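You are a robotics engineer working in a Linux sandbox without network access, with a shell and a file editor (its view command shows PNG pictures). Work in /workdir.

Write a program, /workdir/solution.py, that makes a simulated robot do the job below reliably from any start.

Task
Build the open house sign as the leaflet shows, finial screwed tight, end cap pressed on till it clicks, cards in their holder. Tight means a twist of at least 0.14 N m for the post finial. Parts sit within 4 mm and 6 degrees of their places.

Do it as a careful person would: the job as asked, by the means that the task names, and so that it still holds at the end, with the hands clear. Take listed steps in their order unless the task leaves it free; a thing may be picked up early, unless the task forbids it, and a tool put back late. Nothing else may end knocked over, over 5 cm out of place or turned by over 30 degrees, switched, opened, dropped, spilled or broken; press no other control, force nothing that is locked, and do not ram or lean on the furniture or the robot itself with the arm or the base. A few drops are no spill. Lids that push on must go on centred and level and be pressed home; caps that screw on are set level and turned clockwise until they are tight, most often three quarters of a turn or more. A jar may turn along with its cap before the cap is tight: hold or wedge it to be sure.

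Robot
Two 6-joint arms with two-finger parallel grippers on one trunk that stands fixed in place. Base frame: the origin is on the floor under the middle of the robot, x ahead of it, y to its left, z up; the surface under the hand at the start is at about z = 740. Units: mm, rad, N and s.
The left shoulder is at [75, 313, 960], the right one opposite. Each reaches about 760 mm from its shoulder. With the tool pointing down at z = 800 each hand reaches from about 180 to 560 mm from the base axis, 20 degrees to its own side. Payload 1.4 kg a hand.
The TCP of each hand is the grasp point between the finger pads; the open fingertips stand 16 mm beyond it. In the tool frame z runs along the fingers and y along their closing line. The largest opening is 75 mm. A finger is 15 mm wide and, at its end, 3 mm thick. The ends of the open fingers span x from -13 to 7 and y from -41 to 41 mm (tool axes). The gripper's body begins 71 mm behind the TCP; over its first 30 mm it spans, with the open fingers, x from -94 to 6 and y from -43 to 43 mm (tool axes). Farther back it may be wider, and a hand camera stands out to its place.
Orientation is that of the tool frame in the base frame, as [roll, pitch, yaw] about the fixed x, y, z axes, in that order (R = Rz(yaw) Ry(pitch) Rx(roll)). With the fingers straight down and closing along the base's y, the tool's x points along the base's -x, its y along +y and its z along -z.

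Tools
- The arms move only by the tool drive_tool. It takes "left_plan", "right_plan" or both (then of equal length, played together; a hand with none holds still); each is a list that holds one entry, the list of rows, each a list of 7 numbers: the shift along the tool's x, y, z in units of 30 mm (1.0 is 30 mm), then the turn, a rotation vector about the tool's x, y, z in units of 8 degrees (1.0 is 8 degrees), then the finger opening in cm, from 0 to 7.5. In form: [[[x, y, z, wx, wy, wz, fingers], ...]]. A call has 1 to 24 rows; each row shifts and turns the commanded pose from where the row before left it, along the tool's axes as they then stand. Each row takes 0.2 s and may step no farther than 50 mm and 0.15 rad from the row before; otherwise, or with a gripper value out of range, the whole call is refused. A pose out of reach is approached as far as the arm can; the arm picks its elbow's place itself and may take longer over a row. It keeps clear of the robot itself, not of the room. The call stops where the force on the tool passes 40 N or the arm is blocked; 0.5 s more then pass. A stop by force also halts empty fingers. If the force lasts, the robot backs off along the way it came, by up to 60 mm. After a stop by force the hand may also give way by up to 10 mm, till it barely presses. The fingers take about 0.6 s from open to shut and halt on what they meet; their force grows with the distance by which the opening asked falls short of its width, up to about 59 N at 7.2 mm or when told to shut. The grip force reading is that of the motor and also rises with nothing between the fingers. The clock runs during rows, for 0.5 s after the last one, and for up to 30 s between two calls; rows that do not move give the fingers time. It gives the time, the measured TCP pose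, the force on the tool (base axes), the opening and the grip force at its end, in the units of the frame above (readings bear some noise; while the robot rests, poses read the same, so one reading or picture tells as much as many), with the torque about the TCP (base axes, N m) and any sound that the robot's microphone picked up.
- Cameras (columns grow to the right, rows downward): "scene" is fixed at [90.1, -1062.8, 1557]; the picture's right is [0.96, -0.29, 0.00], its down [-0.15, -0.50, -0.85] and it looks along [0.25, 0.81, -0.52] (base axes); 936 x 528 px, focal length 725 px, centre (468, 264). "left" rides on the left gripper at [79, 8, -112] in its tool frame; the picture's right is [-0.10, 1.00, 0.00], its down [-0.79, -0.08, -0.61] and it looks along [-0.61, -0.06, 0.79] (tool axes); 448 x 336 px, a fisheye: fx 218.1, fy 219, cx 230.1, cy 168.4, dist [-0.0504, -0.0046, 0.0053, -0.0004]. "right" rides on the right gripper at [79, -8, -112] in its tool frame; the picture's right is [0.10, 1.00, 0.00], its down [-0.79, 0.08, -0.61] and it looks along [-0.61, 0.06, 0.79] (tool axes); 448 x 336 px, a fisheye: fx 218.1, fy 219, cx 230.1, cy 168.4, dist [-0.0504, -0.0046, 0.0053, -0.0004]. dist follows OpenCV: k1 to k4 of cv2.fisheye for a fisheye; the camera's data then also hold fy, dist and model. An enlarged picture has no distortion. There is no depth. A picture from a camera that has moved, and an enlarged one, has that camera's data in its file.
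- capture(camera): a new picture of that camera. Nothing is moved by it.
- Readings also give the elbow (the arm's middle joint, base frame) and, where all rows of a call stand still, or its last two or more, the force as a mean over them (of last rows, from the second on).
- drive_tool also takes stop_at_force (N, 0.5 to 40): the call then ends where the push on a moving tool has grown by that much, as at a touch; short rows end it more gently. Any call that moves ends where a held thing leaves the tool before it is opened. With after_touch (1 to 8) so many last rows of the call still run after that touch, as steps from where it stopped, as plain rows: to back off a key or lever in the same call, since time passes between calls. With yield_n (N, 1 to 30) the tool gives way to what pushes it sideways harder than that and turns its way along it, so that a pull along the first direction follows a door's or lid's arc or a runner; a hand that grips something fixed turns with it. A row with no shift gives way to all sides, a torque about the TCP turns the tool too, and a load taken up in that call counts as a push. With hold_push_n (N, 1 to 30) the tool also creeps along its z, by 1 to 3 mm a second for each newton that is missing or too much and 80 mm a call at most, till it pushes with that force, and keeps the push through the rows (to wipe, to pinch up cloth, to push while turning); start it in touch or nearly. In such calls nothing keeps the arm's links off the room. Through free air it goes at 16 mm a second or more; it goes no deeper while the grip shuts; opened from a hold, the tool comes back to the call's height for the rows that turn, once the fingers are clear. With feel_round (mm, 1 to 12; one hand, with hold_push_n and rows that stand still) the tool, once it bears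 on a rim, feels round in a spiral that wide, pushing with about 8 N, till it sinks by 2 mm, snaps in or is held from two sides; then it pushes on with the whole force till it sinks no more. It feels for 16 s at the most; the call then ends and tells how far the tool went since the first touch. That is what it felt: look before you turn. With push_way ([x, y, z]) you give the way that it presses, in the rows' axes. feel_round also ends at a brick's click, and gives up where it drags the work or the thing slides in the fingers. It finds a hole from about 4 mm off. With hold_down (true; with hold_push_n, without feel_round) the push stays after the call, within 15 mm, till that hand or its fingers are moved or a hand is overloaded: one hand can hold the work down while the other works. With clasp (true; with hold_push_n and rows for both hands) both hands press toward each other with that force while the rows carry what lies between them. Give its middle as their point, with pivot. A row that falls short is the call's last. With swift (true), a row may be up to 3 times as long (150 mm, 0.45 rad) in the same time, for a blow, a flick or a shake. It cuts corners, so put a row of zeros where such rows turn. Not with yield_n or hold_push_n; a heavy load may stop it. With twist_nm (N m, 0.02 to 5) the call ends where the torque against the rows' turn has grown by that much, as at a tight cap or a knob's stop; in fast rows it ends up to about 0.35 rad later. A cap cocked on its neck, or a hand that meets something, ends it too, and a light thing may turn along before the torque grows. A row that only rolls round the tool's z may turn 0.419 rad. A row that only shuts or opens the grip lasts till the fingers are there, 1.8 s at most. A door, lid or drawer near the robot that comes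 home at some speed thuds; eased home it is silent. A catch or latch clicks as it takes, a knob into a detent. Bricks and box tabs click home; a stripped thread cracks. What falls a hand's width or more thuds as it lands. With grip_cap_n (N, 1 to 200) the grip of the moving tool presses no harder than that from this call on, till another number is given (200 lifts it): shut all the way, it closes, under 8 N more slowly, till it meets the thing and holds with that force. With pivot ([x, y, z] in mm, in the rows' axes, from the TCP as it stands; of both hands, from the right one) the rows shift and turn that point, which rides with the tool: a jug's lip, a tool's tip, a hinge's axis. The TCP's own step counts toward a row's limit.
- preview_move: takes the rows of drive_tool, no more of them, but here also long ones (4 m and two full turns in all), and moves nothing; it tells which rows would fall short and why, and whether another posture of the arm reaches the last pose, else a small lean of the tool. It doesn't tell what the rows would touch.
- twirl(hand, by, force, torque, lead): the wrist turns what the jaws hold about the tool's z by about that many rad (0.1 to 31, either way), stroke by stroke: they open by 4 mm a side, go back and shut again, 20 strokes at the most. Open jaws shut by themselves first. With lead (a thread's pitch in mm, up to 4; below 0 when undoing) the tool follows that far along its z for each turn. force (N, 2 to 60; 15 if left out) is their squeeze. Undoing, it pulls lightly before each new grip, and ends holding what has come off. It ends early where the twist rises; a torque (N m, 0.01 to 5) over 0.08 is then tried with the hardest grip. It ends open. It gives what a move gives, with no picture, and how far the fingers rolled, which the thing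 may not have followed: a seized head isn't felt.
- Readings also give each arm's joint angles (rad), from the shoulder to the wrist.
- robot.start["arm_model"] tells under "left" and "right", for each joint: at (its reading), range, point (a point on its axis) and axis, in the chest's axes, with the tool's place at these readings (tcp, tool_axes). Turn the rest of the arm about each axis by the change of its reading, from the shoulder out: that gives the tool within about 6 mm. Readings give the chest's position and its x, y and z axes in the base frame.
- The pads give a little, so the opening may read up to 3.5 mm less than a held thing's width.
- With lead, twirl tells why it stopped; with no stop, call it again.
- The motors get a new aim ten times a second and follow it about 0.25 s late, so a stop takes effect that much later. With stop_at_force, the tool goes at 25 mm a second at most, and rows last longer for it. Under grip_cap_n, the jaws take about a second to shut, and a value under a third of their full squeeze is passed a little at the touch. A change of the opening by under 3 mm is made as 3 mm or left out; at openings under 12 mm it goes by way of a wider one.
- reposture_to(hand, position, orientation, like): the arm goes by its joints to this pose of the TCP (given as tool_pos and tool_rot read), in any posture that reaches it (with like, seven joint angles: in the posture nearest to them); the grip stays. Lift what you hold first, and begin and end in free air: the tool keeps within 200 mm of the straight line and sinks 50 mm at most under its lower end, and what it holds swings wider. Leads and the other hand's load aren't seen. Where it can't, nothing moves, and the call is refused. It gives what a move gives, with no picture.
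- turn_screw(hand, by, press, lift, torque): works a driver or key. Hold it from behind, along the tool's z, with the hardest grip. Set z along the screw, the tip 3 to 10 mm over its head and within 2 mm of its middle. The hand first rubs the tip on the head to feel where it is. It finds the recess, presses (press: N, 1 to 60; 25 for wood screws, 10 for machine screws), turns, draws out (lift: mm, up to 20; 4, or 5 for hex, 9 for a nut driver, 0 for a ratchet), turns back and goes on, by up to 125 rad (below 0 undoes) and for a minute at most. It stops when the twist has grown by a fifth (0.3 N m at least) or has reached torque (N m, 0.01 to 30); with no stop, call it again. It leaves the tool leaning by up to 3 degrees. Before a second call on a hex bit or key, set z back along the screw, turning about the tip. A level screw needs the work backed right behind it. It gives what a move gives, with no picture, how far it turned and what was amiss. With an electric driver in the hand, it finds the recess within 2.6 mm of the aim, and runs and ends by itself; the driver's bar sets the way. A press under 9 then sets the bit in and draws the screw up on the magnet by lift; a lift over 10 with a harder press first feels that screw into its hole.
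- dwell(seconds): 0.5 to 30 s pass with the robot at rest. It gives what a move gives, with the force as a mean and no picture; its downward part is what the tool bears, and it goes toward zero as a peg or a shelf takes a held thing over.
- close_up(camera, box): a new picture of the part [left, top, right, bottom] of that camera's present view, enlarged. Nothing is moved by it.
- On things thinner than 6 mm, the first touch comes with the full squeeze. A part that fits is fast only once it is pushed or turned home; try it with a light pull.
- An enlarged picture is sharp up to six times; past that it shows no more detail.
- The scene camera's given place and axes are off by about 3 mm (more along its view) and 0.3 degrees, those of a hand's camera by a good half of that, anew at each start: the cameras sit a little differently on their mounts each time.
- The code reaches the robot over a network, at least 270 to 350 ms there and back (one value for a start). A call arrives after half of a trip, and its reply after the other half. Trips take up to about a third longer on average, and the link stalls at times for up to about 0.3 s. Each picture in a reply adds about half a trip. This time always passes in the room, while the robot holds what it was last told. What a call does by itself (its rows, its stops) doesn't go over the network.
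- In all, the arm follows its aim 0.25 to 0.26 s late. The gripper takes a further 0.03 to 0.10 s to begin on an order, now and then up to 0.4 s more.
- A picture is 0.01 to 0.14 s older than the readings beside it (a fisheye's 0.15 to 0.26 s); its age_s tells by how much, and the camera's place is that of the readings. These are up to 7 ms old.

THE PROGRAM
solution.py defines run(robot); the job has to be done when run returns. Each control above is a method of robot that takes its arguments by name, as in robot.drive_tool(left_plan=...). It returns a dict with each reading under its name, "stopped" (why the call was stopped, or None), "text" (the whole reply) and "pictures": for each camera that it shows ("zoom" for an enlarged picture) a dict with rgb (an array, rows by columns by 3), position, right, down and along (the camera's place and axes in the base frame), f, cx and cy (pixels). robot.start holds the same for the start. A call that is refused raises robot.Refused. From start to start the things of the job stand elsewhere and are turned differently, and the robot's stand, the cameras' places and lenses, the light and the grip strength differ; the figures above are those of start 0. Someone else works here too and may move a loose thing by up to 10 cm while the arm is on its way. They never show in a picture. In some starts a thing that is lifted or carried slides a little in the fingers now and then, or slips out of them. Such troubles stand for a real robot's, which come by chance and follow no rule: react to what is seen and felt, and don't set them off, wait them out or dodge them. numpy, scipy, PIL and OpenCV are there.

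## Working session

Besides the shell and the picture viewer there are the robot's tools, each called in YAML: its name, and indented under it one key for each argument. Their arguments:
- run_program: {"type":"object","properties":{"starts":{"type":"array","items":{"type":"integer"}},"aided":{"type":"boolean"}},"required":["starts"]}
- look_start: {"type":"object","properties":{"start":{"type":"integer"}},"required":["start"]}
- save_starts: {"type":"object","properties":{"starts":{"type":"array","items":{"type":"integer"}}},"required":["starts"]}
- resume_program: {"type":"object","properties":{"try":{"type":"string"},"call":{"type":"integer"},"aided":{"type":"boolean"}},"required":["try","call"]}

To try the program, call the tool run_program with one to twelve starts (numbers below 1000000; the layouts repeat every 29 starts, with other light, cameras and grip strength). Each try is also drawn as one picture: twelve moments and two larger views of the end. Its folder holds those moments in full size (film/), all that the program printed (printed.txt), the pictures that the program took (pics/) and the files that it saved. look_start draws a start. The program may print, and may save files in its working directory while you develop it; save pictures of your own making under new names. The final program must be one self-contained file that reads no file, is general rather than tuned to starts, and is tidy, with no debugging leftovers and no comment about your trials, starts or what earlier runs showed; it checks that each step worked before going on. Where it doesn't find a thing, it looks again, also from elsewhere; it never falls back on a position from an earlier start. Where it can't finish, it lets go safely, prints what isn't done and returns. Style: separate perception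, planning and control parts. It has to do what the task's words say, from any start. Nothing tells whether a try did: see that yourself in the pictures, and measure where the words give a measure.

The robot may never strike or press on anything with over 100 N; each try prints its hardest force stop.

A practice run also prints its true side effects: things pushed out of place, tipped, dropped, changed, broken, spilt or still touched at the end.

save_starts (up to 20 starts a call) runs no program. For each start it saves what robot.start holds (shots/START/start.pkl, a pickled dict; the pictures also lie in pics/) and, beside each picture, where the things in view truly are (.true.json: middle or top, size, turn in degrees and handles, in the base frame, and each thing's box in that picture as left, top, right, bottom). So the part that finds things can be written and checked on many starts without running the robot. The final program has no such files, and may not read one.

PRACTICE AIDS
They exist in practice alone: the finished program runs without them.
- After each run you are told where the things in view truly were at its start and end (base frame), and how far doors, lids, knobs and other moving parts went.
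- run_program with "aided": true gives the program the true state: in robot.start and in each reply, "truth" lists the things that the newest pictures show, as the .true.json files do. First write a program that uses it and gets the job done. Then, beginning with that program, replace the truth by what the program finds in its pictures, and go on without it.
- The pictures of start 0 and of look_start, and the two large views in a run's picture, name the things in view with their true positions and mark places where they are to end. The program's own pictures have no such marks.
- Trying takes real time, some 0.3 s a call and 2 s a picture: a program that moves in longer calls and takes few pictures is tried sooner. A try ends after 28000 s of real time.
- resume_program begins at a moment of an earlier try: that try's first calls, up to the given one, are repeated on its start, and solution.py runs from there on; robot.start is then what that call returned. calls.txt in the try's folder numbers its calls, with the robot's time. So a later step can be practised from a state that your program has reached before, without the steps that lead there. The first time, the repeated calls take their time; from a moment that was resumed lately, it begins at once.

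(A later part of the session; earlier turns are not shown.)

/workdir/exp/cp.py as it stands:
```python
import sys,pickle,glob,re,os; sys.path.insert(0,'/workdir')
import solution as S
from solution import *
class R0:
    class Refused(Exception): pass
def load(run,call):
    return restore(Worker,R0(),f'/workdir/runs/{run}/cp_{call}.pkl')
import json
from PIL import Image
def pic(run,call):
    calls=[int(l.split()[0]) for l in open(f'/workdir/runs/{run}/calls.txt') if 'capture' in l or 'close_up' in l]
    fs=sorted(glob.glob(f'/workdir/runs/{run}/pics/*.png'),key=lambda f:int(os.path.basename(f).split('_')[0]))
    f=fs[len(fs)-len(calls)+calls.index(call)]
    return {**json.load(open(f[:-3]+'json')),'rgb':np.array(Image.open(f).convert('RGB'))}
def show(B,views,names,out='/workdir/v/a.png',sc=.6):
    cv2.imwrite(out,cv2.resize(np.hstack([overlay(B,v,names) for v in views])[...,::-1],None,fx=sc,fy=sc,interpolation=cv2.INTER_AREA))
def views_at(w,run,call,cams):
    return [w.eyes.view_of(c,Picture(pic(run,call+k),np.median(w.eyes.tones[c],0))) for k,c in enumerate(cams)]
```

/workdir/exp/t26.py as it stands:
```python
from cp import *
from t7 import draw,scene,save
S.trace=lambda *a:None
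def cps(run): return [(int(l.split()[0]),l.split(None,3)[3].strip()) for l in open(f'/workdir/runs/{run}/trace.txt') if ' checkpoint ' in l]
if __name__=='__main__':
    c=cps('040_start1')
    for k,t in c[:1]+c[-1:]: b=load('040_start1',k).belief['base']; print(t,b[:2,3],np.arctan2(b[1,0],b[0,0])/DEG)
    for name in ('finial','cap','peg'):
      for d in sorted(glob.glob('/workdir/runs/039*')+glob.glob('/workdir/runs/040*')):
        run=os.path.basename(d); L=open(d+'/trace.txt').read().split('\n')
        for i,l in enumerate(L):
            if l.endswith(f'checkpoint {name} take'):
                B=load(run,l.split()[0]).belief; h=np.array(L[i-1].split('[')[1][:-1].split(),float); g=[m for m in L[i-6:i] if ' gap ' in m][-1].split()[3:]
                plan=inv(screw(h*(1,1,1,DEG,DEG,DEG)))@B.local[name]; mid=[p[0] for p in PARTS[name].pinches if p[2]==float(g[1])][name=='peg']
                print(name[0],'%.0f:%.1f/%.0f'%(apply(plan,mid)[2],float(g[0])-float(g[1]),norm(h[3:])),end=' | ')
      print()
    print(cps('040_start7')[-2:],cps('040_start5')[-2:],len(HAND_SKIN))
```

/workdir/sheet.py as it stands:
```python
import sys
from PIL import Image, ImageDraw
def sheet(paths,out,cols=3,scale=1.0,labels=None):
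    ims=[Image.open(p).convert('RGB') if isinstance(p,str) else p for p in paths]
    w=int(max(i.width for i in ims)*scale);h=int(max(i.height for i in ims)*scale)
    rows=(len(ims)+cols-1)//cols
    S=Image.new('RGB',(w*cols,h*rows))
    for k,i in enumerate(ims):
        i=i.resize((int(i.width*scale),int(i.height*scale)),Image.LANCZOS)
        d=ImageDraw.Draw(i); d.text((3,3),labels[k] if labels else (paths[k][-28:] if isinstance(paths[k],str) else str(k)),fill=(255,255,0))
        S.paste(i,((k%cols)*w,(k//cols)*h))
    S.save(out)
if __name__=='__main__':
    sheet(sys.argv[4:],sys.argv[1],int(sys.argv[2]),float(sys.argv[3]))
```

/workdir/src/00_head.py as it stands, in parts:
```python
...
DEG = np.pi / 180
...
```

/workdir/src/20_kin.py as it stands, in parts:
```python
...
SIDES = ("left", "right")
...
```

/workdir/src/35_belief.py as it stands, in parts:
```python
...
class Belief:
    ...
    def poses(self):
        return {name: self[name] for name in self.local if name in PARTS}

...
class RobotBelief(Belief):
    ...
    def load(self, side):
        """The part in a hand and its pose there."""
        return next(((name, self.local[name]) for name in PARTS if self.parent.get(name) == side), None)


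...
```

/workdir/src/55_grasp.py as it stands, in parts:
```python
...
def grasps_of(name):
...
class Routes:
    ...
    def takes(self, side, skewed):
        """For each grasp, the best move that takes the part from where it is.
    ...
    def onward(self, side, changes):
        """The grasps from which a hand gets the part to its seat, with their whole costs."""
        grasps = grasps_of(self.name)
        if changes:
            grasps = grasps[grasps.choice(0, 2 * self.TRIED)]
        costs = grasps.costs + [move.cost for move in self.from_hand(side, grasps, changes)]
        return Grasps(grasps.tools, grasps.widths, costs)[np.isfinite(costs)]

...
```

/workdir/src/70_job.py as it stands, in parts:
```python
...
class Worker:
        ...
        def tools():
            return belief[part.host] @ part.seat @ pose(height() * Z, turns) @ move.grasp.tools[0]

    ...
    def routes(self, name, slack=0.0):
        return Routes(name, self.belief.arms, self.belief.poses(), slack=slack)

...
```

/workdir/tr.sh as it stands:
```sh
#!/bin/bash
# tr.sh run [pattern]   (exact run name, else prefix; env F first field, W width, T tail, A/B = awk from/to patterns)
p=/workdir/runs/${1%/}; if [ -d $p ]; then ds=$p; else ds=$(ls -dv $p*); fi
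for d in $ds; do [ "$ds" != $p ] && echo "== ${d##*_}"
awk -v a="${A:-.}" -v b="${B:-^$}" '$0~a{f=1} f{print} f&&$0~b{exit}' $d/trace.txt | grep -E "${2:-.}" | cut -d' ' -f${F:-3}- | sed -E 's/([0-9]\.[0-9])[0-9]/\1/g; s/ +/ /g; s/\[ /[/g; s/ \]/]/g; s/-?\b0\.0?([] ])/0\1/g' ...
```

```bash
cd /workdir && cd runs/043_start13 && python3 ../../sheet.py ../../v/a.png 2 0.8 f268.jpg f274.jpg f276.jpg f321.jpg f325.jpg f327.jpg; ls; F=1 ../../tr.sh 043_start13 "BASE|SURVEYED|staging|slide|checkpoint" | head -50 | tr '\n' ';'
```

```text
calls.txt
cp_114.pkl
cp_137.pkl
cp_140.pkl
cp_203.pkl
cp_307.pkl
cp_309.pkl
cp_342.pkl
cp_347.pkl
cp_376.pkl
cp_391.pkl
cp_412.pkl
cp_414.pkl
cp_44.pkl
cp_507.pkl
cp_557.pkl
cp_559.pkl
cp_61.pkl
cp_610.pkl
cp_616.pkl
cp_63.pkl
cp_722.pkl
cp_98.pkl
f004.jpg
f005.jpg
f006.jpg
f007.jpg
f008.jpg
f009.jpg
f010.jpg
f011.jpg
f012.jpg
f013.jpg
f014.jpg
f015.jpg
f016.jpg
f017.jpg
f020.jpg
f021.jpg
f022.jpg
f023.jpg
f024.jpg
f025.jpg
f026.jpg
f027.jpg
f028.jpg
f029.jpg
f032.jpg
f033.jpg
f034.jpg
f035.jpg
f036.jpg
f037.jpg
f038.jpg
f039.jpg
f040.jpg
f041.jpg
f043.jpg
f045.jpg
f047.jpg
f049.jpg
f051.jpg
f053.jpg
f055.jpg
f057.jpg
f059.jpg
f061.jpg
f063.jpg
f064.jpg
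f065.jpg
f067.jpg
f069.jpg
f071.jpg
f073.jpg
f075.jpg
f077.jpg
f079.jpg
f081.jpg
f083.jpg
f085.jpg
f087.jpg
f089.jpg
f095.jpg
f096.jpg
f097.jpg
f098.jpg
f099.jpg
f100.jpg
f101.jpg
f102.jpg
f103.jpg
f109.jpg
f110.jpg
f111.jpg
f112.jpg
f113.jpg
f114.jpg
f115.jpg
f116.jpg
f117.jpg
f119.jpg
f121.jpg
f123.jpg
f125.jpg
f127.jpg
f129.jpg
f131.jpg
f133.jpg
f135.jpg
f139.jpg
f141.jpg
f143.jpg
f145.jpg
f147.jpg
f149.jpg
f150.jpg
f151.jpg
f153.jpg
f155.jpg
f157.jpg
f159.jpg
f161.jpg
f163.jpg
f165.jpg
f167.jpg
f169.jpg
f171.jpg
f173.jpg
f175.jpg
f177.jpg
f179.jpg
f181.jpg
f183.jpg
f184.jpg
f188.jpg
f189.jpg
f190.jpg
f191.jpg
f192.jpg
f193.jpg
f194.jpg
f195.jpg
f196.jpg
f197.jpg
f199.jpg
f201.jpg
f203.jpg
f205.jpg
f207.jpg
f209.jpg
f213.jpg
f215.jpg
f217.jpg
f218.jpg
f220.jpg
f221.jpg
f225.jpg
f226.jpg
f227.jpg
f228.jpg
f229.jpg
f230.jpg
f232.jpg
f233.jpg
f237.jpg
f238.jpg
f239.jpg
f240.jpg
f241.jpg
f242.jpg
f244.jpg
f245.jpg
f249.jpg
f250.jpg
f251.jpg
f252.jpg
f253.jpg
f254.jpg
f256.jpg
f257.jpg
f261.jpg
f262.jpg
f263.jpg
f264.jpg
f265.jpg
f266.jpg
f267.jpg
f268.jpg
f269.jpg
f270.jpg
f272.jpg
f274.jpg
f276.jpg
f278.jpg
f279.jpg
f283.jpg
f284.jpg
f285.jpg
f286.jpg
f287.jpg
f288.jpg
f289.jpg
f290.jpg
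f291.jpg
f292.jpg
f293.jpg
f294.jpg
f295.jpg
f296.jpg
f297.jpg
f298.jpg
f299.jpg
f302.jpg
f303.jpg
f304.jpg
f305.jpg
f306.jpg
f307.jpg
f308.jpg
f309.jpg
f310.jpg
f311.jpg
f312.jpg
f313.jpg
f316.jpg
f317.jpg
f318.jpg
f319.jpg
f320.jpg
f321.jpg
f322.jpg
f323.jpg
f325.jpg
f327.jpg
f329.jpg
f330.jpg
f334.jpg
f335.jpg
f336.jpg
f337.jpg
f338.jpg
f339.jpg
f340.jpg
f341.jpg
f342.jpg
f343.jpg
f344.jpg
f345.jpg
f346.jpg
f347.jpg
f348.jpg
f349.jpg
f350.jpg
f353.jpg
f354.jpg
f355.jpg
f356.jpg
f357.jpg
f358.jpg
f359.jpg
f360.jpg
f361.jpg
f362.jpg
f363.jpg
f364.jpg
f367.jpg
f368.jpg
f369.jpg
f370.jpg
f371.jpg
f373.jpg
f375.jpg
f377.jpg
f378.jpg
film
film.png
pics
printed.txt
solution.py
trace.txt
44 154s SURVEYED ['base 4mm 0deg', 'rack 4mm 0deg', 'panel 4mm 0deg', 'rider 4mm 1deg', 'leaflet 1mm 1deg', 'holder 3mm 0deg', 'arm 3mm 0deg', 'post 4;44 154s checkpoint surveyed;44 338s BASE [-42. 0 -3.];61 442s checkpoint post take;63 455s checkpoint post lined up;98 518s checkpoint post place;98 518s checkpoint post installed;114 552s checkpoint arm take;137 608s checkpoint arm hand over;140 624s checkpoint arm lined up;203 763s checkpoint arm place;203 763s checkpoint arm installed;217 833s slide [-10.9 -11.2 -1.2 -0.6 0.1 -4.5] [9.8, 2.2, -6.8];218 840s slide [-6.3 -8.3 -1.3 -0.6 0.3 -3.0] [9.1, 4.4, -4.3];219 846s slide [-3.9 -6.5 -1.1 -0.8 0 -2.5] [8.2, 6.1, -3.4];220 851s slide [-2.6 -5.8 -0.6 -0.9 0 -2.2] [7.6, 8.0, -3.6];259 906s slide [-5.1 -6.4 -0.9 0.4 -0.1 -3.4] [-5.6, -4.4, 1.9];260 911s slide [-3.5 -5.2 -0.2 0.4 -0.2 -2.6] [-3.7, -3.8, 3.4];261 917s slide [-4.4 -5.0 -1.2 0.2 0 -2.3] [-1.9, -1.5, 0.4];262 922s slide [-3.0 -4.8 -1.1 0.1 -0.2 -1.7] [1.4, 1.0, -3.0];307 1001s checkpoint peg take;309 1009s checkpoint peg lined up;342 1062s checkpoint peg place;347 1068s checkpoint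 peg installed;376 1115s checkpoint arm installed;391 1142s checkpoint panel take;412 1190s checkpoint panel hand over;414 1201s checkpoint panel lined up;507 1383s checkpoint panel place;507 1383s checkpoint panel installed;557 1461s checkpoint cap take;559 1474s checkpoint cap lined up;610 1585s checkpoint cap place;616 1595s checkpoint cap installed;722 1841s checkpoint rider take;
```

View /workdir/v/a.png

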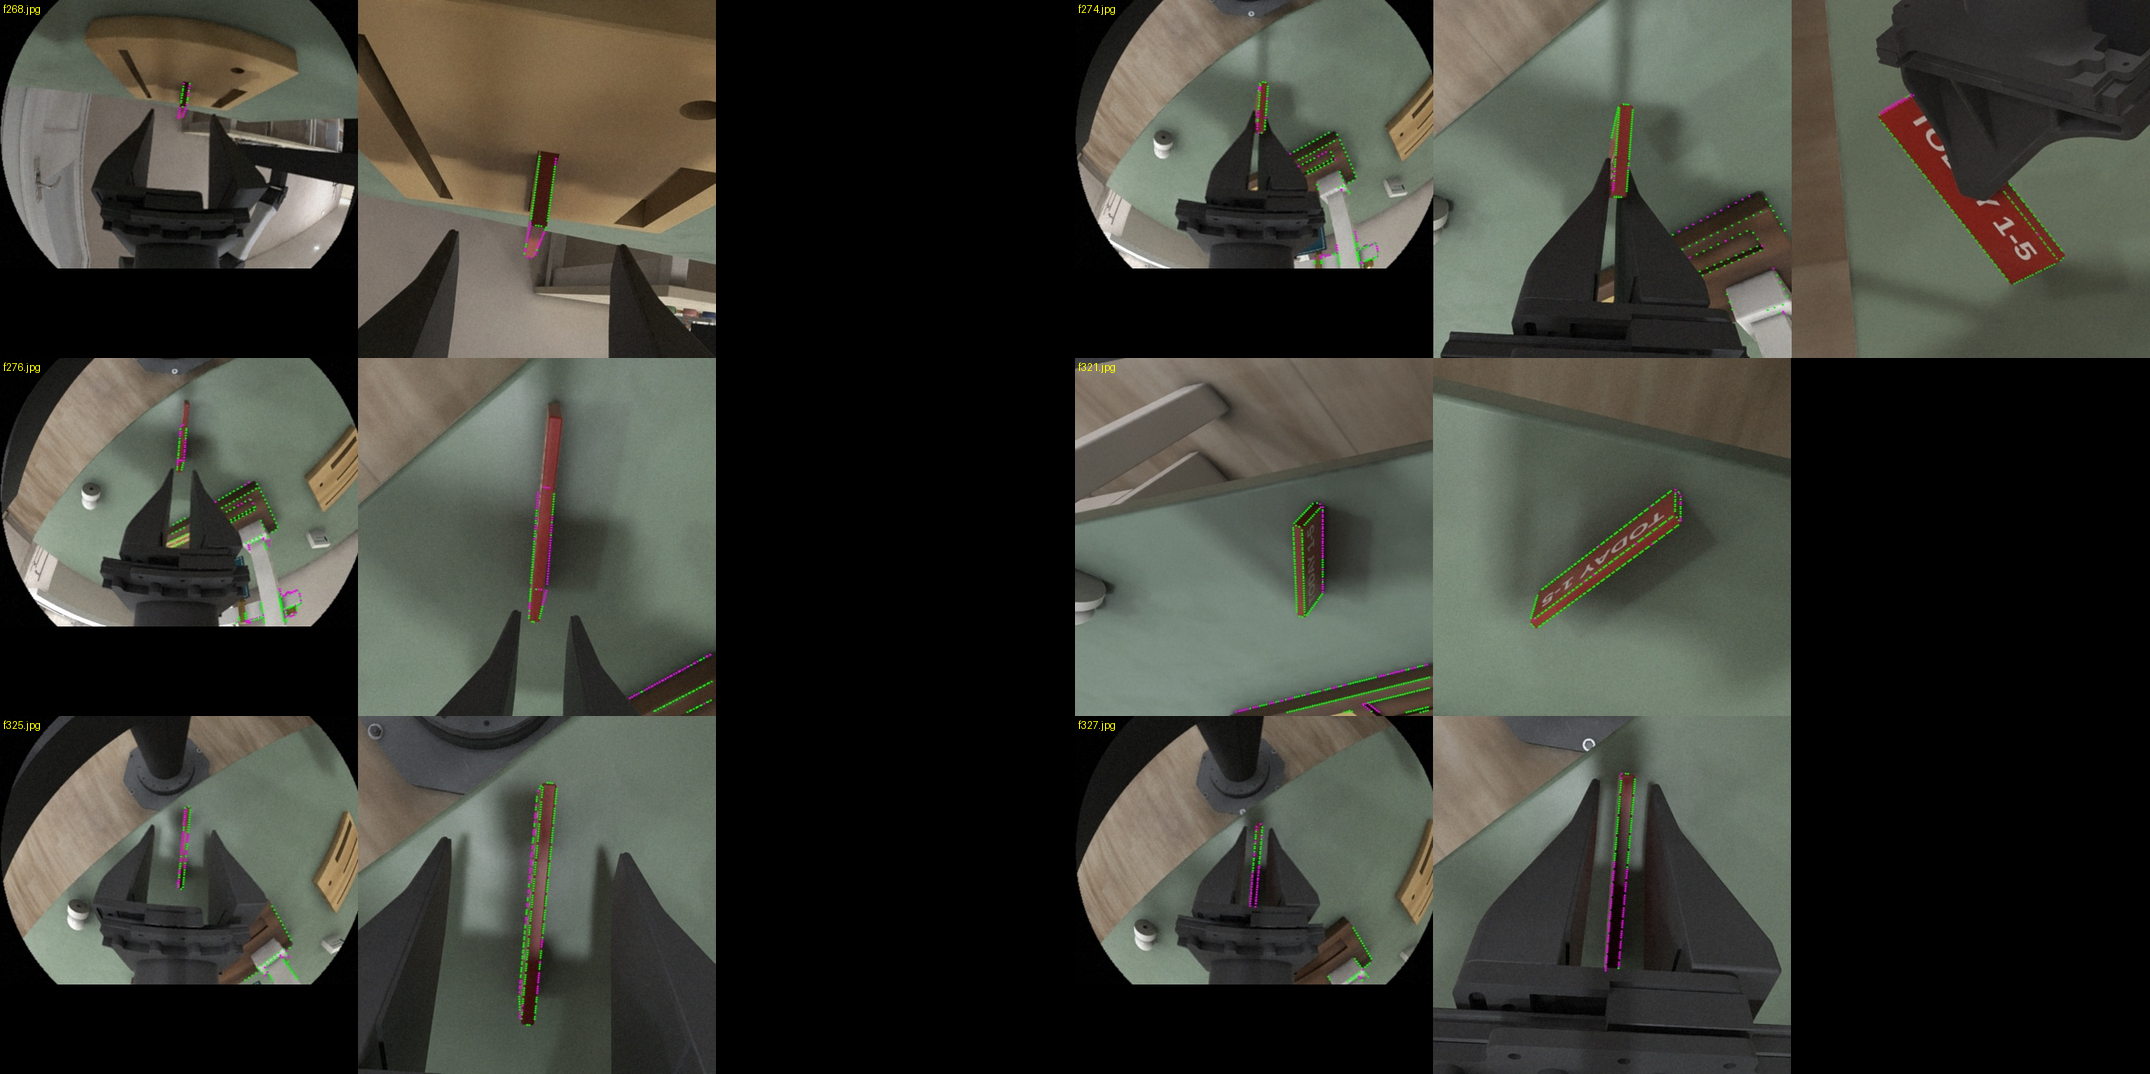

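```bash
cd /workdir && cat src/55_grasp.py
```

```text
# ======================================================================================
# Planning: grasps, and the way of a part from where it lies to its seat
# ======================================================================================

APPROACH = 40.0   # the hand comes up to a grasp, and leaves it, along its fingers from this far
LIFT = 25.0       # a part is lifted off, and set down from, this high
STANDOFF = 15.0   # a part is lined up this far before its first touch
RUN_UP = 8.0      # and a shoving fingertip this far
OPEN_TO_TAKE, OPEN_TO_LEAVE = 14.0, 9.0


@dataclass
class Grasps:
    """Tool poses in a part's frame, each with the part's width between the fingers and a cost."""

    tools: np.ndarray
    widths: np.ndarray
    costs: np.ndarray

    def __getitem__(self, which):
        which = np.atleast_1d(which)
        return Grasps(self.tools[which], self.widths[which], self.costs[which])

    def __len__(self):
        return len(self.tools)

    def repeated(self, turns):
        return Grasps((turns[:, None] @ self.tools).reshape(-1, 4, 4), np.tile(self.widths, len(turns)),
                      np.tile(self.costs, len(turns)))

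    def choice(self, more_costs, count):
        """Indices of up to so many cheap and unlike grasps."""
        costs, chosen = self.costs + more_costs, []
        while len(chosen) < count and np.isfinite(costs).any():
            chosen.append(costs.argmin())
            unlike = (self.tools - self.tools[chosen[-1]]) / (0.4, 0.4, 0.4, 25)
            costs = costs + 2 * np.exp(-(unlike ** 2).sum((1, 2)))
            costs[chosen[-1]] = np.inf
        return np.array(chosen, int)


@dataclass
class Move:
    """What is to be done next with a part: 'take', 'shove', 'place', 'hand over' or 'set down'."""

    kind: str
    cost: float
    part: np.ndarray = None  # the part's pose
    side: str = None         # the hand that takes it
    grasp: Grasps = None
    gap: float = None
    tool: np.ndarray = None  # of a shove: the tool's pose at the first touch, and its step from there
    step: np.ndarray = None


@functools.cache
def grasps_of(name):
    part, rows = PARTS[name], []
    space = Space([(part.shape, pose())])
    for middle, line, width, cost in part.pinches:
        across = np.cross(line, Y if line[0] else X)
        for side, depth in itertools.product((1, -1), (0, 5, 9)):
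            along = rot(np.arange(0, 360, 10)[:, None] * DEG * line) @ across
            axes = np.stack(np.broadcast_arrays(np.cross(side * line, along), side * line, along), -1)
            tools = pose(middle - depth * along, axes)
            rows += [(tool, width, cost + (depth / 8) ** 2 + 3 * np.exp(-clear))
                     for tool, clear in zip(tools, space.of_hand(tools, width + OPEN_TO_TAKE)) if clear > 0]
    return Grasps(*map(np.array, zip(*rows)))


def reach_cost(room):
    return np.where(room > 0, 6 * np.exp(-np.abs(room) / 0.1), np.inf)


def sweep_costs(arm, space, widths, stations, slack=0.0):
    """The costs of passing stations, each (array of tool poses, opening beyond the width); inf if barred."""
    shape = stations[0][0].shape[:-2]
    widths = np.broadcast_to(widths, shape).ravel()
    alive, room, clear, last = np.arange(len(widths)), np.inf, AMPLE, None
    for tools, extra in stations:
        tools = tools.reshape(-1, 4, 4)[alive]
        q, room_here = arm.solve(tools)
        room = np.minimum(room, room_here) * (1 if last is None else np.abs(q - last).max(1) < 1.2)
        clear = np.where(room > 0, clear, -1.0)
        for width in np.unique(widths[alive]):
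            which = (clear > 0) & (widths[alive] == width)
            clear[which] = np.minimum(clear[which], space.of_hand(tools[which], min(width + extra, WIDEST)) + slack)
        clear[clear > 0] = np.minimum(clear[clear > 0], space.of_limbs(arm.frames(q[clear > 0])) + slack)
        alive, room, last, clear = (values[clear > 0] for values in (alive, room, q, clear))
    costs = np.full(len(widths), np.inf)
    swaying = np.min([space.of_hand(tools.reshape(-1, 4, 4)[alive], 20, 0.17) for tools, _ in stations[::3]], 0)
    costs[alive] = reach_cost(room) + 4 * np.exp(-clear / 2) + 0.25 * np.maximum(-swaying, 0)
    if arm.shunned:
        q = arm.solve(stations[0][0].reshape(-1, 4, 4)[alive])[0]
        costs[alive] += 3 * np.exp(-(norm(q[:, None] - arm.shunned) / 0.45) ** 2).sum(1) ** 2
    return costs.reshape(shape)


def strain_costs(arm, tools, way):
    """Grows with the levers at which a push along a way acts on the soft wrist joints."""
    frames = arm.frames(arm.solve(tools)[0])
    levers = [dot(np.cross((tools - frames[j])[..., :3, 3], way), frames[j][..., :3, arm.AXES[j]]) for j in (3, 4, 5)]
    return norm(np.stack(levers, -1)) / 20


def wedge_costs(arm, tools, point, way):
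    """Grows with the sideways force that the arm's bending makes of a drag at a point; it may jam a sliding part."""
    force = np.linalg.inv(arm.compliance(arm.solve(tools)[0], point) + 0.15 * np.eye(3)) @ way
    return 6 * (norm(np.cross(force, way)) / (force @ way)) ** 2


def plan_hold(name, arms, scenes, more_costs, slack=0.0):
    """The grasp of a part on the sign that suits all scenes (poses of things); more_costs rates grasps for an arm."""
    grasps, moves = grasps_of(name).repeated(PARTS[name].turns[:None if PARTS[name].round else 1]), [Move("take", np.inf)]
    for side, arm in arms.items():
        costs = more_costs(arm, grasps)
        for poses in scenes:
            stations = [(poses[name] @ grasps.tools @ pose(-step * Z), OPEN_TO_TAKE) for step in (0, APPROACH / 2, APPROACH)]
            costs = costs + sweep_costs(arm, Space(surroundings(poses, name)), grasps.widths, stations, slack)
        k = costs.argmin()
        moves.append(Move("take", costs[k], scenes[0][name], side, grasps[k], grasps.widths[k] + OPEN_TO_TAKE))
    return cheapest(moves)


def plan_brace(arms, poses, point, way):
    """The grasp of the post that best takes up a push."""
    def strain(arm, grasps):
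        tools = poses["post"] @ grasps.tools
        return strain_costs(arm, tools, way) + norm(np.cross(tools[:, :3, 3] - point, way)) / 12

    return plan_hold("post", arms, [poses], strain)


def plan_regrasp(name, arms, poses):
    """The grasp by which a part that is near its seat is best brought home."""
    def strain(arm, grasps):
        return grasps.costs + (name == "cap") * strain_costs(arm, poses[name] @ grasps.tools, way)

    host = poses[PARTS[name].host]
    way = host[:3, :3] @ PARTS[name].way
    home = shifted(poses[name], way * (way @ (host @ PARTS[name].seat - poses[name])[:3, 3]))
    return plan_hold(name, arms, [poses, {**poses, name: home}], strain, slack=1.5)


def plan_stroke(name, arms, poses):
    """The grasp from which a hand can turn an upright round part farthest clockwise, and that angle."""
    grasps, step, best = grasps_of(name), 10 * DEG, (Move("take", np.inf), 0.0)
    grasps = grasps[grasps.costs < 1.5]
    parts = poses[name] @ pose(axes=axis_turns(2, -step * np.arange(36)))
    tools = parts[:, None] @ grasps.tools
    for side, arm in arms.items():
        stations = [(tools @ pose(-back * Z), OPEN_TO_TAKE) for back in (0, APPROACH)]
        costs, q = sweep_costs(arm, Space(surroundings(poses, name)), grasps.widths, stations), arm.solve(tools)[0]
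        costs[np.abs(q - np.roll(q, 1, 0)).max(-1) > 0.4] = np.inf
        for count in range(1, 16):
            costs = np.maximum(costs, np.roll(costs, -1, 0))
            total = costs + 2 * grasps.costs + 40 / count
            at, k = np.unravel_index(total.argmin(), total.shape)
            if total[at, k] < best[0].cost:
                best = Move("take", total[at, k], parts[at], side, grasps[k], grasps.widths[k] + OPEN_TO_TAKE), count * step
    return best


class Routes:
    """The ways by which the hands can bring one part to its seat, among things at given poses."""

    CHANGE_COST = 6.0
    TRIED = 40

    def __init__(self, name, arms, poses, crowd=(), slack=0.0):
        """The part is not set down among the crowd; slack is taken off the usual margins."""
        self.name, self.part, self.arms, self.poses, self.slack = name, PARTS[name], arms, poses, slack
        self.space = Space(surroundings(poses, name))
        self.neighbours = Space([thing for thing in (*surroundings(poses, name), *crowd) if thing is not TABLE])
        self.onward = functools.cache(self.onward)
        self.depots = functools.cache(self.depots)

    def taking(self, side, grasps, parts, slack=0.0):
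        """The costs (poses by grasps) of taking the part from, or setting it down at, given poses."""
        tools = parts[..., None, :, :] @ grasps.tools
        stations = [(tools, OPEN_TO_TAKE), (tools @ pose(-APPROACH * Z), OPEN_TO_TAKE), (shifted(tools, LIFT * Z), 0)]
        return sweep_costs(self.arms[side], self.space, grasps.widths, stations, self.slack + slack)

    def takes(self, side, skewed):
        """For each grasp, the best move that takes the part from where it is.

        In a skewed grasp the fingers come askew, and the part turns into line as they shut. Only at a
        thin wall may they lean far.
        """
        grasps, at = grasps_of(self.name), self.poses[self.name]
        middle = apply(at, self.part.shape.middle)
        outward = np.cross(unit((middle - self.arms[side].origin) * (1, 1, 0)), Z)
        in_rack = apply(at, self.part.shape.vertices)[:, 2].min() > TABLE_TOP + 2.5
        skews = [(0, 0)]
        if skewed and (in_rack or self.part.round):
            skews += [(0, 4)] if in_rack else [(0, 8), (0, 16)]
        elif skewed:
            skews = [*itertools.product((0, -15, 15, -30, 30, -42, 42), (0, 8))]
            skews += [(0, lean) for lean in range(20, 46, 3)] * (self.name == "holder")
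        moves, whole = [Move("take", np.inf)] * len(grasps), Space(surroundings(self.poses))
        for yaw, lean in skews:
            parts = turned(turned(at, yaw * DEG * Z, middle), lean * DEG * outward, middle) @ self.part.turns
            tools = parts[:, None] @ grasps.tools
            pivot = (0, 0, lean / 4 if lean < 20 else 12, 1)
            tools[..., :3, 3] += (((at @ self.part.turns)[:, None] @ grasps.tools - tools) @ pivot)[..., :3]
            extra = OPEN_TO_TAKE + abs(yaw) + (lean if lean < 20 else 6)
            stations = [(tools, extra), (tools @ pose(-APPROACH * Z), extra), (shifted(tools, LIFT * Z), extra)]
            space = whole if yaw or lean >= 20 else self.space
            costs = sweep_costs(self.arms[side], space, grasps.widths, stations, self.slack) + abs(yaw) / 6 + lean / 3
            costs[:, np.where(grasps.widths > 6, lean >= 20, yaw != 0 or lean == 8)] = np.inf
            for k, turn in enumerate(costs.argmin(0)):
                if costs[turn, k] < moves[k].cost:
                    moves[k] = Move("take", costs[turn, k], tools[turn, k] @ inv(grasps.tools[k]), side, grasps[k],
                                    min(grasps.widths[k] + extra, WIDEST))
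        return moves

    def places(self, side, grasps, slack=0.0):
        host = self.poses[self.part.host]
        back = -host[:3, :3] @ self.part.way
        seats = host @ self.part.seat @ self.part.turns
        tools = shifted(seats, self.part.spare * back)[:, None] @ grasps.tools
        way_in = np.linspace(self.part.travel + STANDOFF - self.part.spare, 0, 2 + int(self.part.travel / 40))
        stations = [(shifted(tools, step * back), 0) for step in way_in]
        stations += [(tools @ pose(-step * Z), OPEN_TO_LEAVE) for step in (0, APPROACH / 3, APPROACH)]
        costs = sweep_costs(self.arms[side], self.space, grasps.widths, stations, self.slack + slack)
        if back[2] > 0.9:  # the hand's own camera should look down into the mouth
            sights = (tools @ (*CAMERA_SPOT, 1))[..., :3] - apply(seats[0], self.part.noses[0])
            costs += 8 * np.maximum(0.35 - unit(sights)[..., 2], 0)
        if self.name == "cap":
            costs += strain_costs(self.arms[side], tools, back)
        if self.name == "panel":
            costs += wedge_costs(self.arms[side], tools, apply(seats[0], self.part.noses[0]), back)
        return [Move("place", costs[turn, k], seats[turn]) for k, turn in enumerate(costs.argmin(0))]

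    def hand_overs(self, side, grasps, changes):
        other = OTHER[side]
        takers = self.onward(other, changes)
        takers = takers[takers.choice(0, self.TRIED)]
        random = np.random.default_rng(0)
        parts = pose(random.uniform((330, -90, 900), (440, 90, 1080), (900, 3)),
                     Rotation.random(900, random).as_matrix()) @ pose(-self.part.shape.middle)
        parts = parts[self.space.clearance(parts, part_skin(self.name)) >= AMPLE]

        def meeting_costs(hand, held):
            tools = parts[:, None] @ held.tools
            stations = [(tools @ pose(-step * Z), 2 * OPEN_TO_TAKE) for step in (0, APPROACH)]
            return sweep_costs(self.arms[hand], self.space, held.widths, stations, -15)

        giving, taking, moves = meeting_costs(side, grasps), meeting_costs(other, takers) + takers.costs, []
        for k, tool in enumerate(grasps.tools):
            giver = Space(hand_bodies(tool, grasps.widths[k]) + hand_bodies(tool, grasps.widths[k] + OPEN_TO_TAKE)[:2])
            clear = np.full(len(takers), AMPLE)
            for width, extra in itertools.product(np.unique(takers.widths), (0, OPEN_TO_TAKE)):
                which = takers.widths == width
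                clear[which] = np.minimum(clear[which], giver.of_hand(takers.tools[which], min(width + extra, WIDEST)))
            costs = giving[:, k, None] + taking + np.where(clear > 2, 6 * np.exp(-np.abs(clear) / 5), np.inf)
            moves.append(self.first_free_meeting(side, grasps[k], takers, parts, costs))
        return moves

    def first_free_meeting(self, side, grasp, takers, parts, costs):
        """The cheapest of the meetings (poses by takers) at which the two arms keep clear of each other."""
        giver, taker = self.arms[side], self.arms[OTHER[side]]
        for at, k in zip(*np.unravel_index(np.argsort(costs, axis=None)[:6], costs.shape)):
            if np.isfinite(costs[at, k]):
                bodies = giver.bodies(giver.solve(parts[at] @ grasp.tools[0])[0], grasp.widths[0])
                q = taker.solve(parts[at] @ takers.tools[k:k + 1])[0]
                if min(Space(bodies).of_limbs(taker.frames(q))[0],
                       Space(bodies[:len(LIMBS)]).of_arm(taker, q, WIDEST)[0]) > 10:
                    return Move("hand over", costs[at, k] + self.CHANGE_COST, parts[at], OTHER[side], takers[k],
                                min(takers.widths[k] + OPEN_TO_TAKE, WIDEST))
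        return Move("hand over", np.inf)

    def free_poses(self, lying):
        """Slides and turns of a pose to the roomiest spots of the table, and the room there."""
        nearest = max(260, self.poses["base"][0, 3] - 190)
        spots = np.array([(x, y, 0) for x in np.arange(nearest, nearest + 200, 25) for y in range(-300, 301, 25)])
        spots = spots[np.abs(spots[:, 1] - self.poses["base"][1, 3]) < 400]
        parts = pose(spots[:, None], rot(np.arange(0, 360, 20)[:, None] * DEG * Z)) @ lying
        clear = self.neighbours.clearance(parts.reshape(-1, 4, 4), part_skin(self.name), 20.0).reshape(parts.shape[:2])
        merit, chosen = np.median(clear, 1) - 0.06 * norm(spots - (340, 0, 0)), []
        for _ in range(6):
            chosen.append(merit.argmax())
            merit[norm(spots - spots[chosen[-1]]) < 70] = -np.inf
        return parts[chosen][clear[chosen] > 0], clear[chosen][clear[chosen] > 0]

    def forms(self, grasps, rest):
        """Those equal forms of grasps that keep the hand off the table at a resting part, and the grasp of each."""
        forms = grasps.repeated(self.part.turns[:1 if abs(rest[2, 2]) > 0.99 else None])
        free = np.flatnonzero(Space([TABLE]).of_hand(resting(self.name, rest) @ forms.tools, 40) > -self.slack - 2)
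        return forms[free], free % len(grasps)

    def depots(self, way, changes):
        """Free poses on the table in one of the part's rests, each with the cost of getting from there to the seat."""
        rest = self.part.rests[way]
        parts, clear = self.free_poses(resting(self.name, rest))
        costs = np.full(len(parts), np.inf)
        for side in SIDES:
            takers = self.forms(self.onward(side, changes), rest)[0]
            takers = takers[Space([TABLE]).of_hand(resting(self.name, rest) @ takers.tools, 40) > 0.5]
            takers = takers[takers.choice(0, self.TRIED)]
            costs = np.minimum(costs, (self.taking(side, takers, parts) + takers.costs).min(1, initial=np.inf))
        costs += self.part.steady[way] + 2 - 2 * clear / AMPLE
        return parts[np.isfinite(costs)], costs[np.isfinite(costs)]

    def set_downs_at(self, side, grasps, rest, parts, onward, slack):
        (forms, owners), moves = self.forms(grasps, rest), [Move("set down", np.inf)] * len(grasps)
        costs = self.taking(side, forms, parts, slack).T + onward + self.CHANGE_COST
        for tool, k, row in zip(forms.tools, owners, costs):
            if row.min(initial=np.inf) < moves[k].cost:
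                moves[k] = Move("set down", row.min(), parts[row.argmin()] @ tool @ inv(grasps.tools[k]))
        return moves

    def set_downs(self, side, grasps, changes, slack=0.0):
        options = [self.set_downs_at(side, grasps, self.part.rests[way], *self.depots(way, changes), slack)
                   for way in range(len(self.part.steady))]
        return [cheapest(moves) for moves in zip(*options)]

    def any_set_down(self, side, grasp):
        """A move that lays the part anywhere on the table, if need be with the fingers straight down."""
        for rest in (*self.part.rests[bool(self.part.footing):], INVERTED @ grasp.tools[0, :3, :3].T):
            move = self.set_downs_at(side, grasp, rest, self.free_poses(resting(self.name, rest))[0], 0, 2.0)[0]
            if np.isfinite(move.cost):
                break
        return move

    def from_hand(self, side, grasps, changes, slack=0.0):
        """For each grasp, the best next move, with at most so many changes of grasp to come."""
        options = [self.places(side, grasps, slack)]
        if changes and len(grasps) and not self.part.round:
            options.append(self.hand_overs(side, grasps, changes - 1))
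        if changes and len(grasps) and self.part.steady:
            options.append(self.set_downs(side, grasps, changes - 1, slack))
        return [cheapest(moves) for moves in zip(*options)]

    def onward(self, side, changes):
        """The grasps from which a hand gets the part to its seat, with their whole costs."""
        grasps = grasps_of(self.name)
        if changes:
            grasps = grasps[grasps.choice(0, 2 * self.TRIED)]
        costs = grasps.costs + [move.cost for move in self.from_hand(side, grasps, changes)]
        return Grasps(grasps.tools, grasps.widths, costs)[np.isfinite(costs)]

    def best_take(self, sequel, skewed, count=None):
        """The best move that takes the part up; sequel gives the moves that would follow grasps."""
        grasps, moves = grasps_of(self.name), [Move("take", np.inf)]
        for side in SIDES:
            takes = self.takes(side, skewed)
            costs = np.array([move.cost for move in takes])
            chosen = grasps.choice(costs, count) if count else np.flatnonzero(np.isfinite(costs))
            if len(chosen):
                moves += [replace(takes[k], cost=costs[k] + grasps.costs[k] + then.cost)
                          for k, then in zip(chosen, sequel(side, grasps[chosen]))]
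        return cheapest(moves)

    def pushed(self, spot, step):
        """Where the part comes to lie when a fingertip shoves one spot of it by a step."""
        at, gyration = self.poses[self.name], 0.62 * self.part.shape.radius
        for k in range(10):
            middle = apply(at, self.part.shape.middle)
            lever = np.cross(Z, spot + k * step / 10 - middle) / gyration
            slide = np.linalg.solve(np.eye(3) + np.outer(lever, lever), step / 10)
            at = shifted(turned(at, lever @ slide / gyration * Z, middle), slide)
        return at

    def shoves(self):
        """Moves by which shut fingers may shove the lying part along, low down on its sides."""
        at, whole = self.poses[self.name], Space(surroundings(self.poses))
        points = apply(at, self.part.shape.vertices)
        ahead = unit(min(at[:3, :3].T, key=lambda axis: abs(axis[2])) * (1, 1, 0))
        for quarter, share, length in itertools.product(range(4), (0.12, 0.5, 0.88), (20, 40)):
            way = rot(quarter * np.pi / 2 * Z) @ ahead
            axes = np.c_[way, np.cross(way, Z), -Z]
            low, high = (points @ axes).min(0), (points @ axes).max(0)
            spot = axes @ (low[0], low[1] + share * (high[1] - low[1]), high[2] - min(6, (high[2] - low[2]) / 2))
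            leans = np.array([axes @ rot(yaw * DEG * Z) @ rot(lean * DEG * Y) @ rot(roll * DEG * Z) for yaw in range(-150, 181, 30)
                              for lean in (0, 20, 35, 50) for roll in (0, 90, -90)])
            tips = corners((-5, -3, FINGERTIP), (6, 3, FINGERTIP)) @ np.swapaxes(leans, 1, 2) @ axes
            tools = pose(spot - np.c_[tips[..., 0].max(1), tips[..., 1].mean(1), tips[..., 2].max(1)] @ axes.T, leans)
            starts = shifted(tools, -RUN_UP * way)
            for side, arm in self.arms.items():
                costs = (sweep_costs(arm, whole, 0, [(starts, 0), (shifted(starts, APPROACH * Z), 0)])
                         + sweep_costs(arm, self.space, 0, [(starts, 0), (shifted(tools, length * way), 0)]))
                if np.isfinite(costs).any():
                    yield Move("shove", costs.min(), self.pushed(spot, length * way), side, tool=tools[costs.argmin()], step=length * way)

    def best_shove(self):
        """The shove after which the part is best taken."""
        moves = [Move("shove", np.inf)]
        for move in self.shoves():
            if self.neighbours.clearance(move.part[None], part_skin(self.name))[0] > 2:
                then = Routes(self.name, self.arms, {**self.poses, self.name: move.part})
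                moves.append(replace(move, cost=move.cost / 3 + cheapest(then.takes(move.side, True)).cost))
        return cheapest(moves)

    def first_move(self):
        best = Move("take", np.inf)
        for changes, skewed, enough in ((0, False, 7), (0, True, 10), (1, False, 15), (1, True, 22), (2, True, 0)):
            take = self.best_take(functools.partial(self.from_hand, changes=changes), skewed, changes and self.TRIED)
            best = cheapest([best, take])
            if best.cost < enough:
                break
        return best

    def next_move(self, side, grasp):
        best = Move("place", np.inf)
        for changes in range(3):
            best = cheapest([best, *self.from_hand(side, grasp, changes, slack=2.0)])
            if best.cost < 8 + 14 * changes:
                break
        return best


def cheapest(moves):
    return min(moves, key=lambda move: move.cost)


# ======================================================================================
# Planning: looking ahead to later steps
# ======================================================================================

STEPS = ("post", "arm", "peg", "panel", "cap", "rider", "finial", "holder", "cards")


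class Staging(Routes):
    """The ways to bring a part to a spot from which later routes lead on."""

    def __init__(self, later, poses):
        super().__init__(later.name, later.arms, poses, slack=later.slack)
        self.depots = later.depots

    def from_hand(self, side, grasps, changes, slack=0.0):
        return self.set_downs(side, grasps, changes // 2, slack)

    def first_move(self):
        return self.best_take(functools.partial(self.from_hand, changes=0), True, self.TRIED)


def foreseen(poses, base, name):
    """Where things will be when a part's turn comes, with the base at a given pose."""
    poses = {**poses, "base": base}
    for earlier in STEPS[:STEPS.index(name)]:
        poses[earlier] = poses[PARTS[earlier].host] @ PARTS[earlier].seat
    return poses


def in_way_of_base(poses, goal):
    """The things that the base would meet on its way to a goal, once post and arm are on it."""
    track = np.array([between(poses["base"], goal, share) for share in (0, 0.5, 1)])
    gaps = {name: Space([(PARTS[name].shape, at)]).clearance(track, part_skin("base")) for name, at in poses.items()}
    return {name for name, gap in gaps.items() if gap.min() < min(10, gap[0] - 1)} - {"base", "post", "arm"}


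def plan_base(arms, poses):
    """A pose of the base, close to where it is, at which the hands reach all the later seats."""
    def seat_costs(base):
        routes = (Routes(name, arms, foreseen(fixtures, base, name)) for name in ("peg", "panel", "rider", "holder", "cards"))
        return np.array([min(each.onward(side, 0).costs.min(initial=40) for side in SIDES) for each in routes])

    def option(pull, yaw):
        for aside in (0, -12, 12):
            goal = nudged(poses["base"], np.r_[-pull, aside, 0, 0, 0, yaw * DEG])
            if not (met := in_way_of_base(poses, goal)) & {*fixtures, *RACK_SLOTS}:
                return goal, seat_costs(goal).sum() + 5 * len(met) + pull / 20 + abs(yaw) / 6
        return None, 200

    fixtures = {name: at for name, at in poses.items() if not PARTS[name].host}
    present = seat_costs(poses["base"])
    if present.max() < 9.5:
        return poses["base"]
    goals, costs = zip(*(option(pull, yaw) for pull in (0, 21, 42) for yaw in range(-18, 7, 3)))
    costs = ndimage.convolve1d(np.reshape(costs, (3, -1)), (0.2, 0.6, 0.2), mode="nearest")
    return goals[costs.argmin()] if costs.min() < min(present.sum(), 120) else poses["base"]


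def plan_slide(arms, poses, goal):
    """The grasp, low on the post, by which the base is best slid to a goal."""
    scenes = [foreseen(poses, base, "peg") for base in (poses["base"], goal)]
    return plan_hold("post", arms, scenes, lambda arm, grasps: grasps.tools[:, 2, 3] / 10)
```

```bash
cd /workdir && cat > exp/t40.py <<'E'
from t26 import *
import time
w=load('043_start13',616); B=w.belief; P=B.poses()
for n in ('base','rack','rider','post','arm'): print(n,P[n][:3,3],np.arctan2(P[n][1,0],P[n][0,0])/DEG)
for slack in (0,2):
    r=w.routes('rider',slack)
    for side in SIDES:
        for sk in (False,True):
            c=np.array([m.cost for m in r.takes(side,sk)]); print(slack,side,'takes',sk,np.isfinite(c).sum(),c.min())
        o=r.onward(side,0); print(slack,side,'places',len(o),o.costs.min(initial=99))
    g=grasps_of('rider')
    for side in SIDES:
        c=np.array([m.cost for m in r.takes(side,True)]); 
        for k in np.argsort(c)[:5]:
            if np.isfinite(c[k]): print('  take',side,'%.1f'%c[k],g.tools[k][:3,3],g.tools[k][:3,2],g.tools[k][:3,0])
        o=r.onward(side,0)
        for k in np.argsort(o.costs)[:5]: print('  place',side,'%.1f'%o.costs[k],o.tools[k][:3,3],o.tools[k][:3,2],o.tools[k][:3,0])
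E
cd exp && python3 t40.py; cd ..; ls runs/043_start13/film; grep -h "rider\|BASE" runs/mock13/trace.txt | grep -E "MOVE|BASE"; for r in runs/0{3,4}*_start13; do echo $r; grep -hE "MOVE rider|BASE" $r/trace.txt; done
```

```text
base [ 482.79 -220.47  740.  ] -86.94653088347906
rack [499.9   90.22 739.94] -72.44146225410415
rider [491.98 115.33 747.88] -72.48308783136983
post [ 503.24 -134.13  752.47] -86.80245289762397
arm [ 503.74 -150.02  924.24] -88.1218766116634
0 left takes False 42 0.7136066506738994
0 left takes True 45 0.7136066506738994
0 left places 0 99.0
0 right takes False 0 inf
0 right takes True 2 10.163598788798263
0 right places 0 99.0
  take left 0.7 [-33.56   0.    30.86] [ 0.17  0.   -0.98] [-0.98  0.   -0.17]
  take left 0.8 [-17.56   0.    30.86] [ 0.17  0.   -0.98] [-0.98  0.   -0.17]
  take left 0.9 [-1.56  0.   30.86] [ 0.17  0.   -0.98] [-0.98  0.   -0.17]
  take left 0.9 [-35.08   0.    30.46] [ 0.34  0.   -0.94] [-0.94  0.   -0.34]
  take left 0.9 [-32.   0.  31.] [ 0.  0. -1.] [-1.  0.  0.]
  take right 10.2 [ 6.89  0.   27.79] [-0.77  0.   -0.64] [ 0.64  0.   -0.77]
  take right 11.8 [38.89  0.   27.79] [-0.77  0.   -0.64] [ 0.64  0.   -0.77]
2 left takes False 76 0.30416511352619574
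2 left takes True 81 0.30416511352619574
2 left places 0 99.0
2 right takes False 0 inf
2 right takes True 5 9.31152852133819
2 right places 0 99.0
  take left 0.3 [-33.56   0.    30.86] [ 0.17  0.   -0.98] [-0.98  0.   -0.17]
  take left 0.3 [-35.08   0.    30.46] [ 0.34  0.   -0.94] [-0.94  0.   -0.34]
  take left 0.4 [-19.08   0.    30.46] [ 0.34  0.   -0.94] [-0.94  0.   -0.34]
  take left 0.4 [-17.56   0.    30.86] [ 0.17  0.   -0.98] [-0.98  0.   -0.17]
  take left 0.4 [-3.08  0.   30.46] [ 0.34  0.   -0.94] [-0.94  0.   -0.34]
  take right 9.3 [ 6.89  0.   27.79] [-0.77  0.   -0.64] [ 0.64  0.   -0.77]
  take right 10.6 [38.89  0.   27.79] [-0.77  0.   -0.64] [ 0.64  0.   -0.77]
  take right 11.0 [35.83  0.   25.21] [-0.77  0.   -0.64] [ 0.64  0.   -0.77]
  take right 11.3 [ 3.83  0.   25.21] [-0.77  0.   -0.64] [ 0.64  0.   -0.77]
  take right 11.9 [22.89  0.   27.79] [-0.77  0.   -0.64] [ 0.64  0.   -0.77]
00_0s.png
01_46s.png
02_113s.png
03_192s.png
04_308s.png
05_438s.png
06_662s.png
07_857s.png
08_1004s.png
09_1157s.png
10_1275s.png
11_1395s.png
13 38s BASE [-42.   0.  -3.]
172 105s MOVE rider take left 17.93  
179 106s MOVE rider hand over left 14.22  
189 106s MOVE rider place right 6.11  
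runs/039_start13
44 212s BASE [-42.   0. -15.]
828 1714s MOVE rider take right 9.69  
848 1744s MOVE rider place right 1.51  
runs/040_start13
44 281s BASE [-42.   0.  -6.]
runs/043_start13
44 338s BASE [-42.   0.  -3.]
616 1615s MOVE rider shove None inf 2.0 
641 1670s MOVE rider shove None inf 2.0 
664 1719s MOVE rider shove None inf 2.0 
686 1769s MOVE rider shove None inf 2.0 
708 1817s MOVE rider take right 41.82 2.0 
722 1845s MOVE rider set down right 6.0 2.0 
812 1997s MOVE rider take right 8.82  
895 2136s MOVE rider take right 10.9 2.0 
```

View /workdir/runs/043_start13/film.png

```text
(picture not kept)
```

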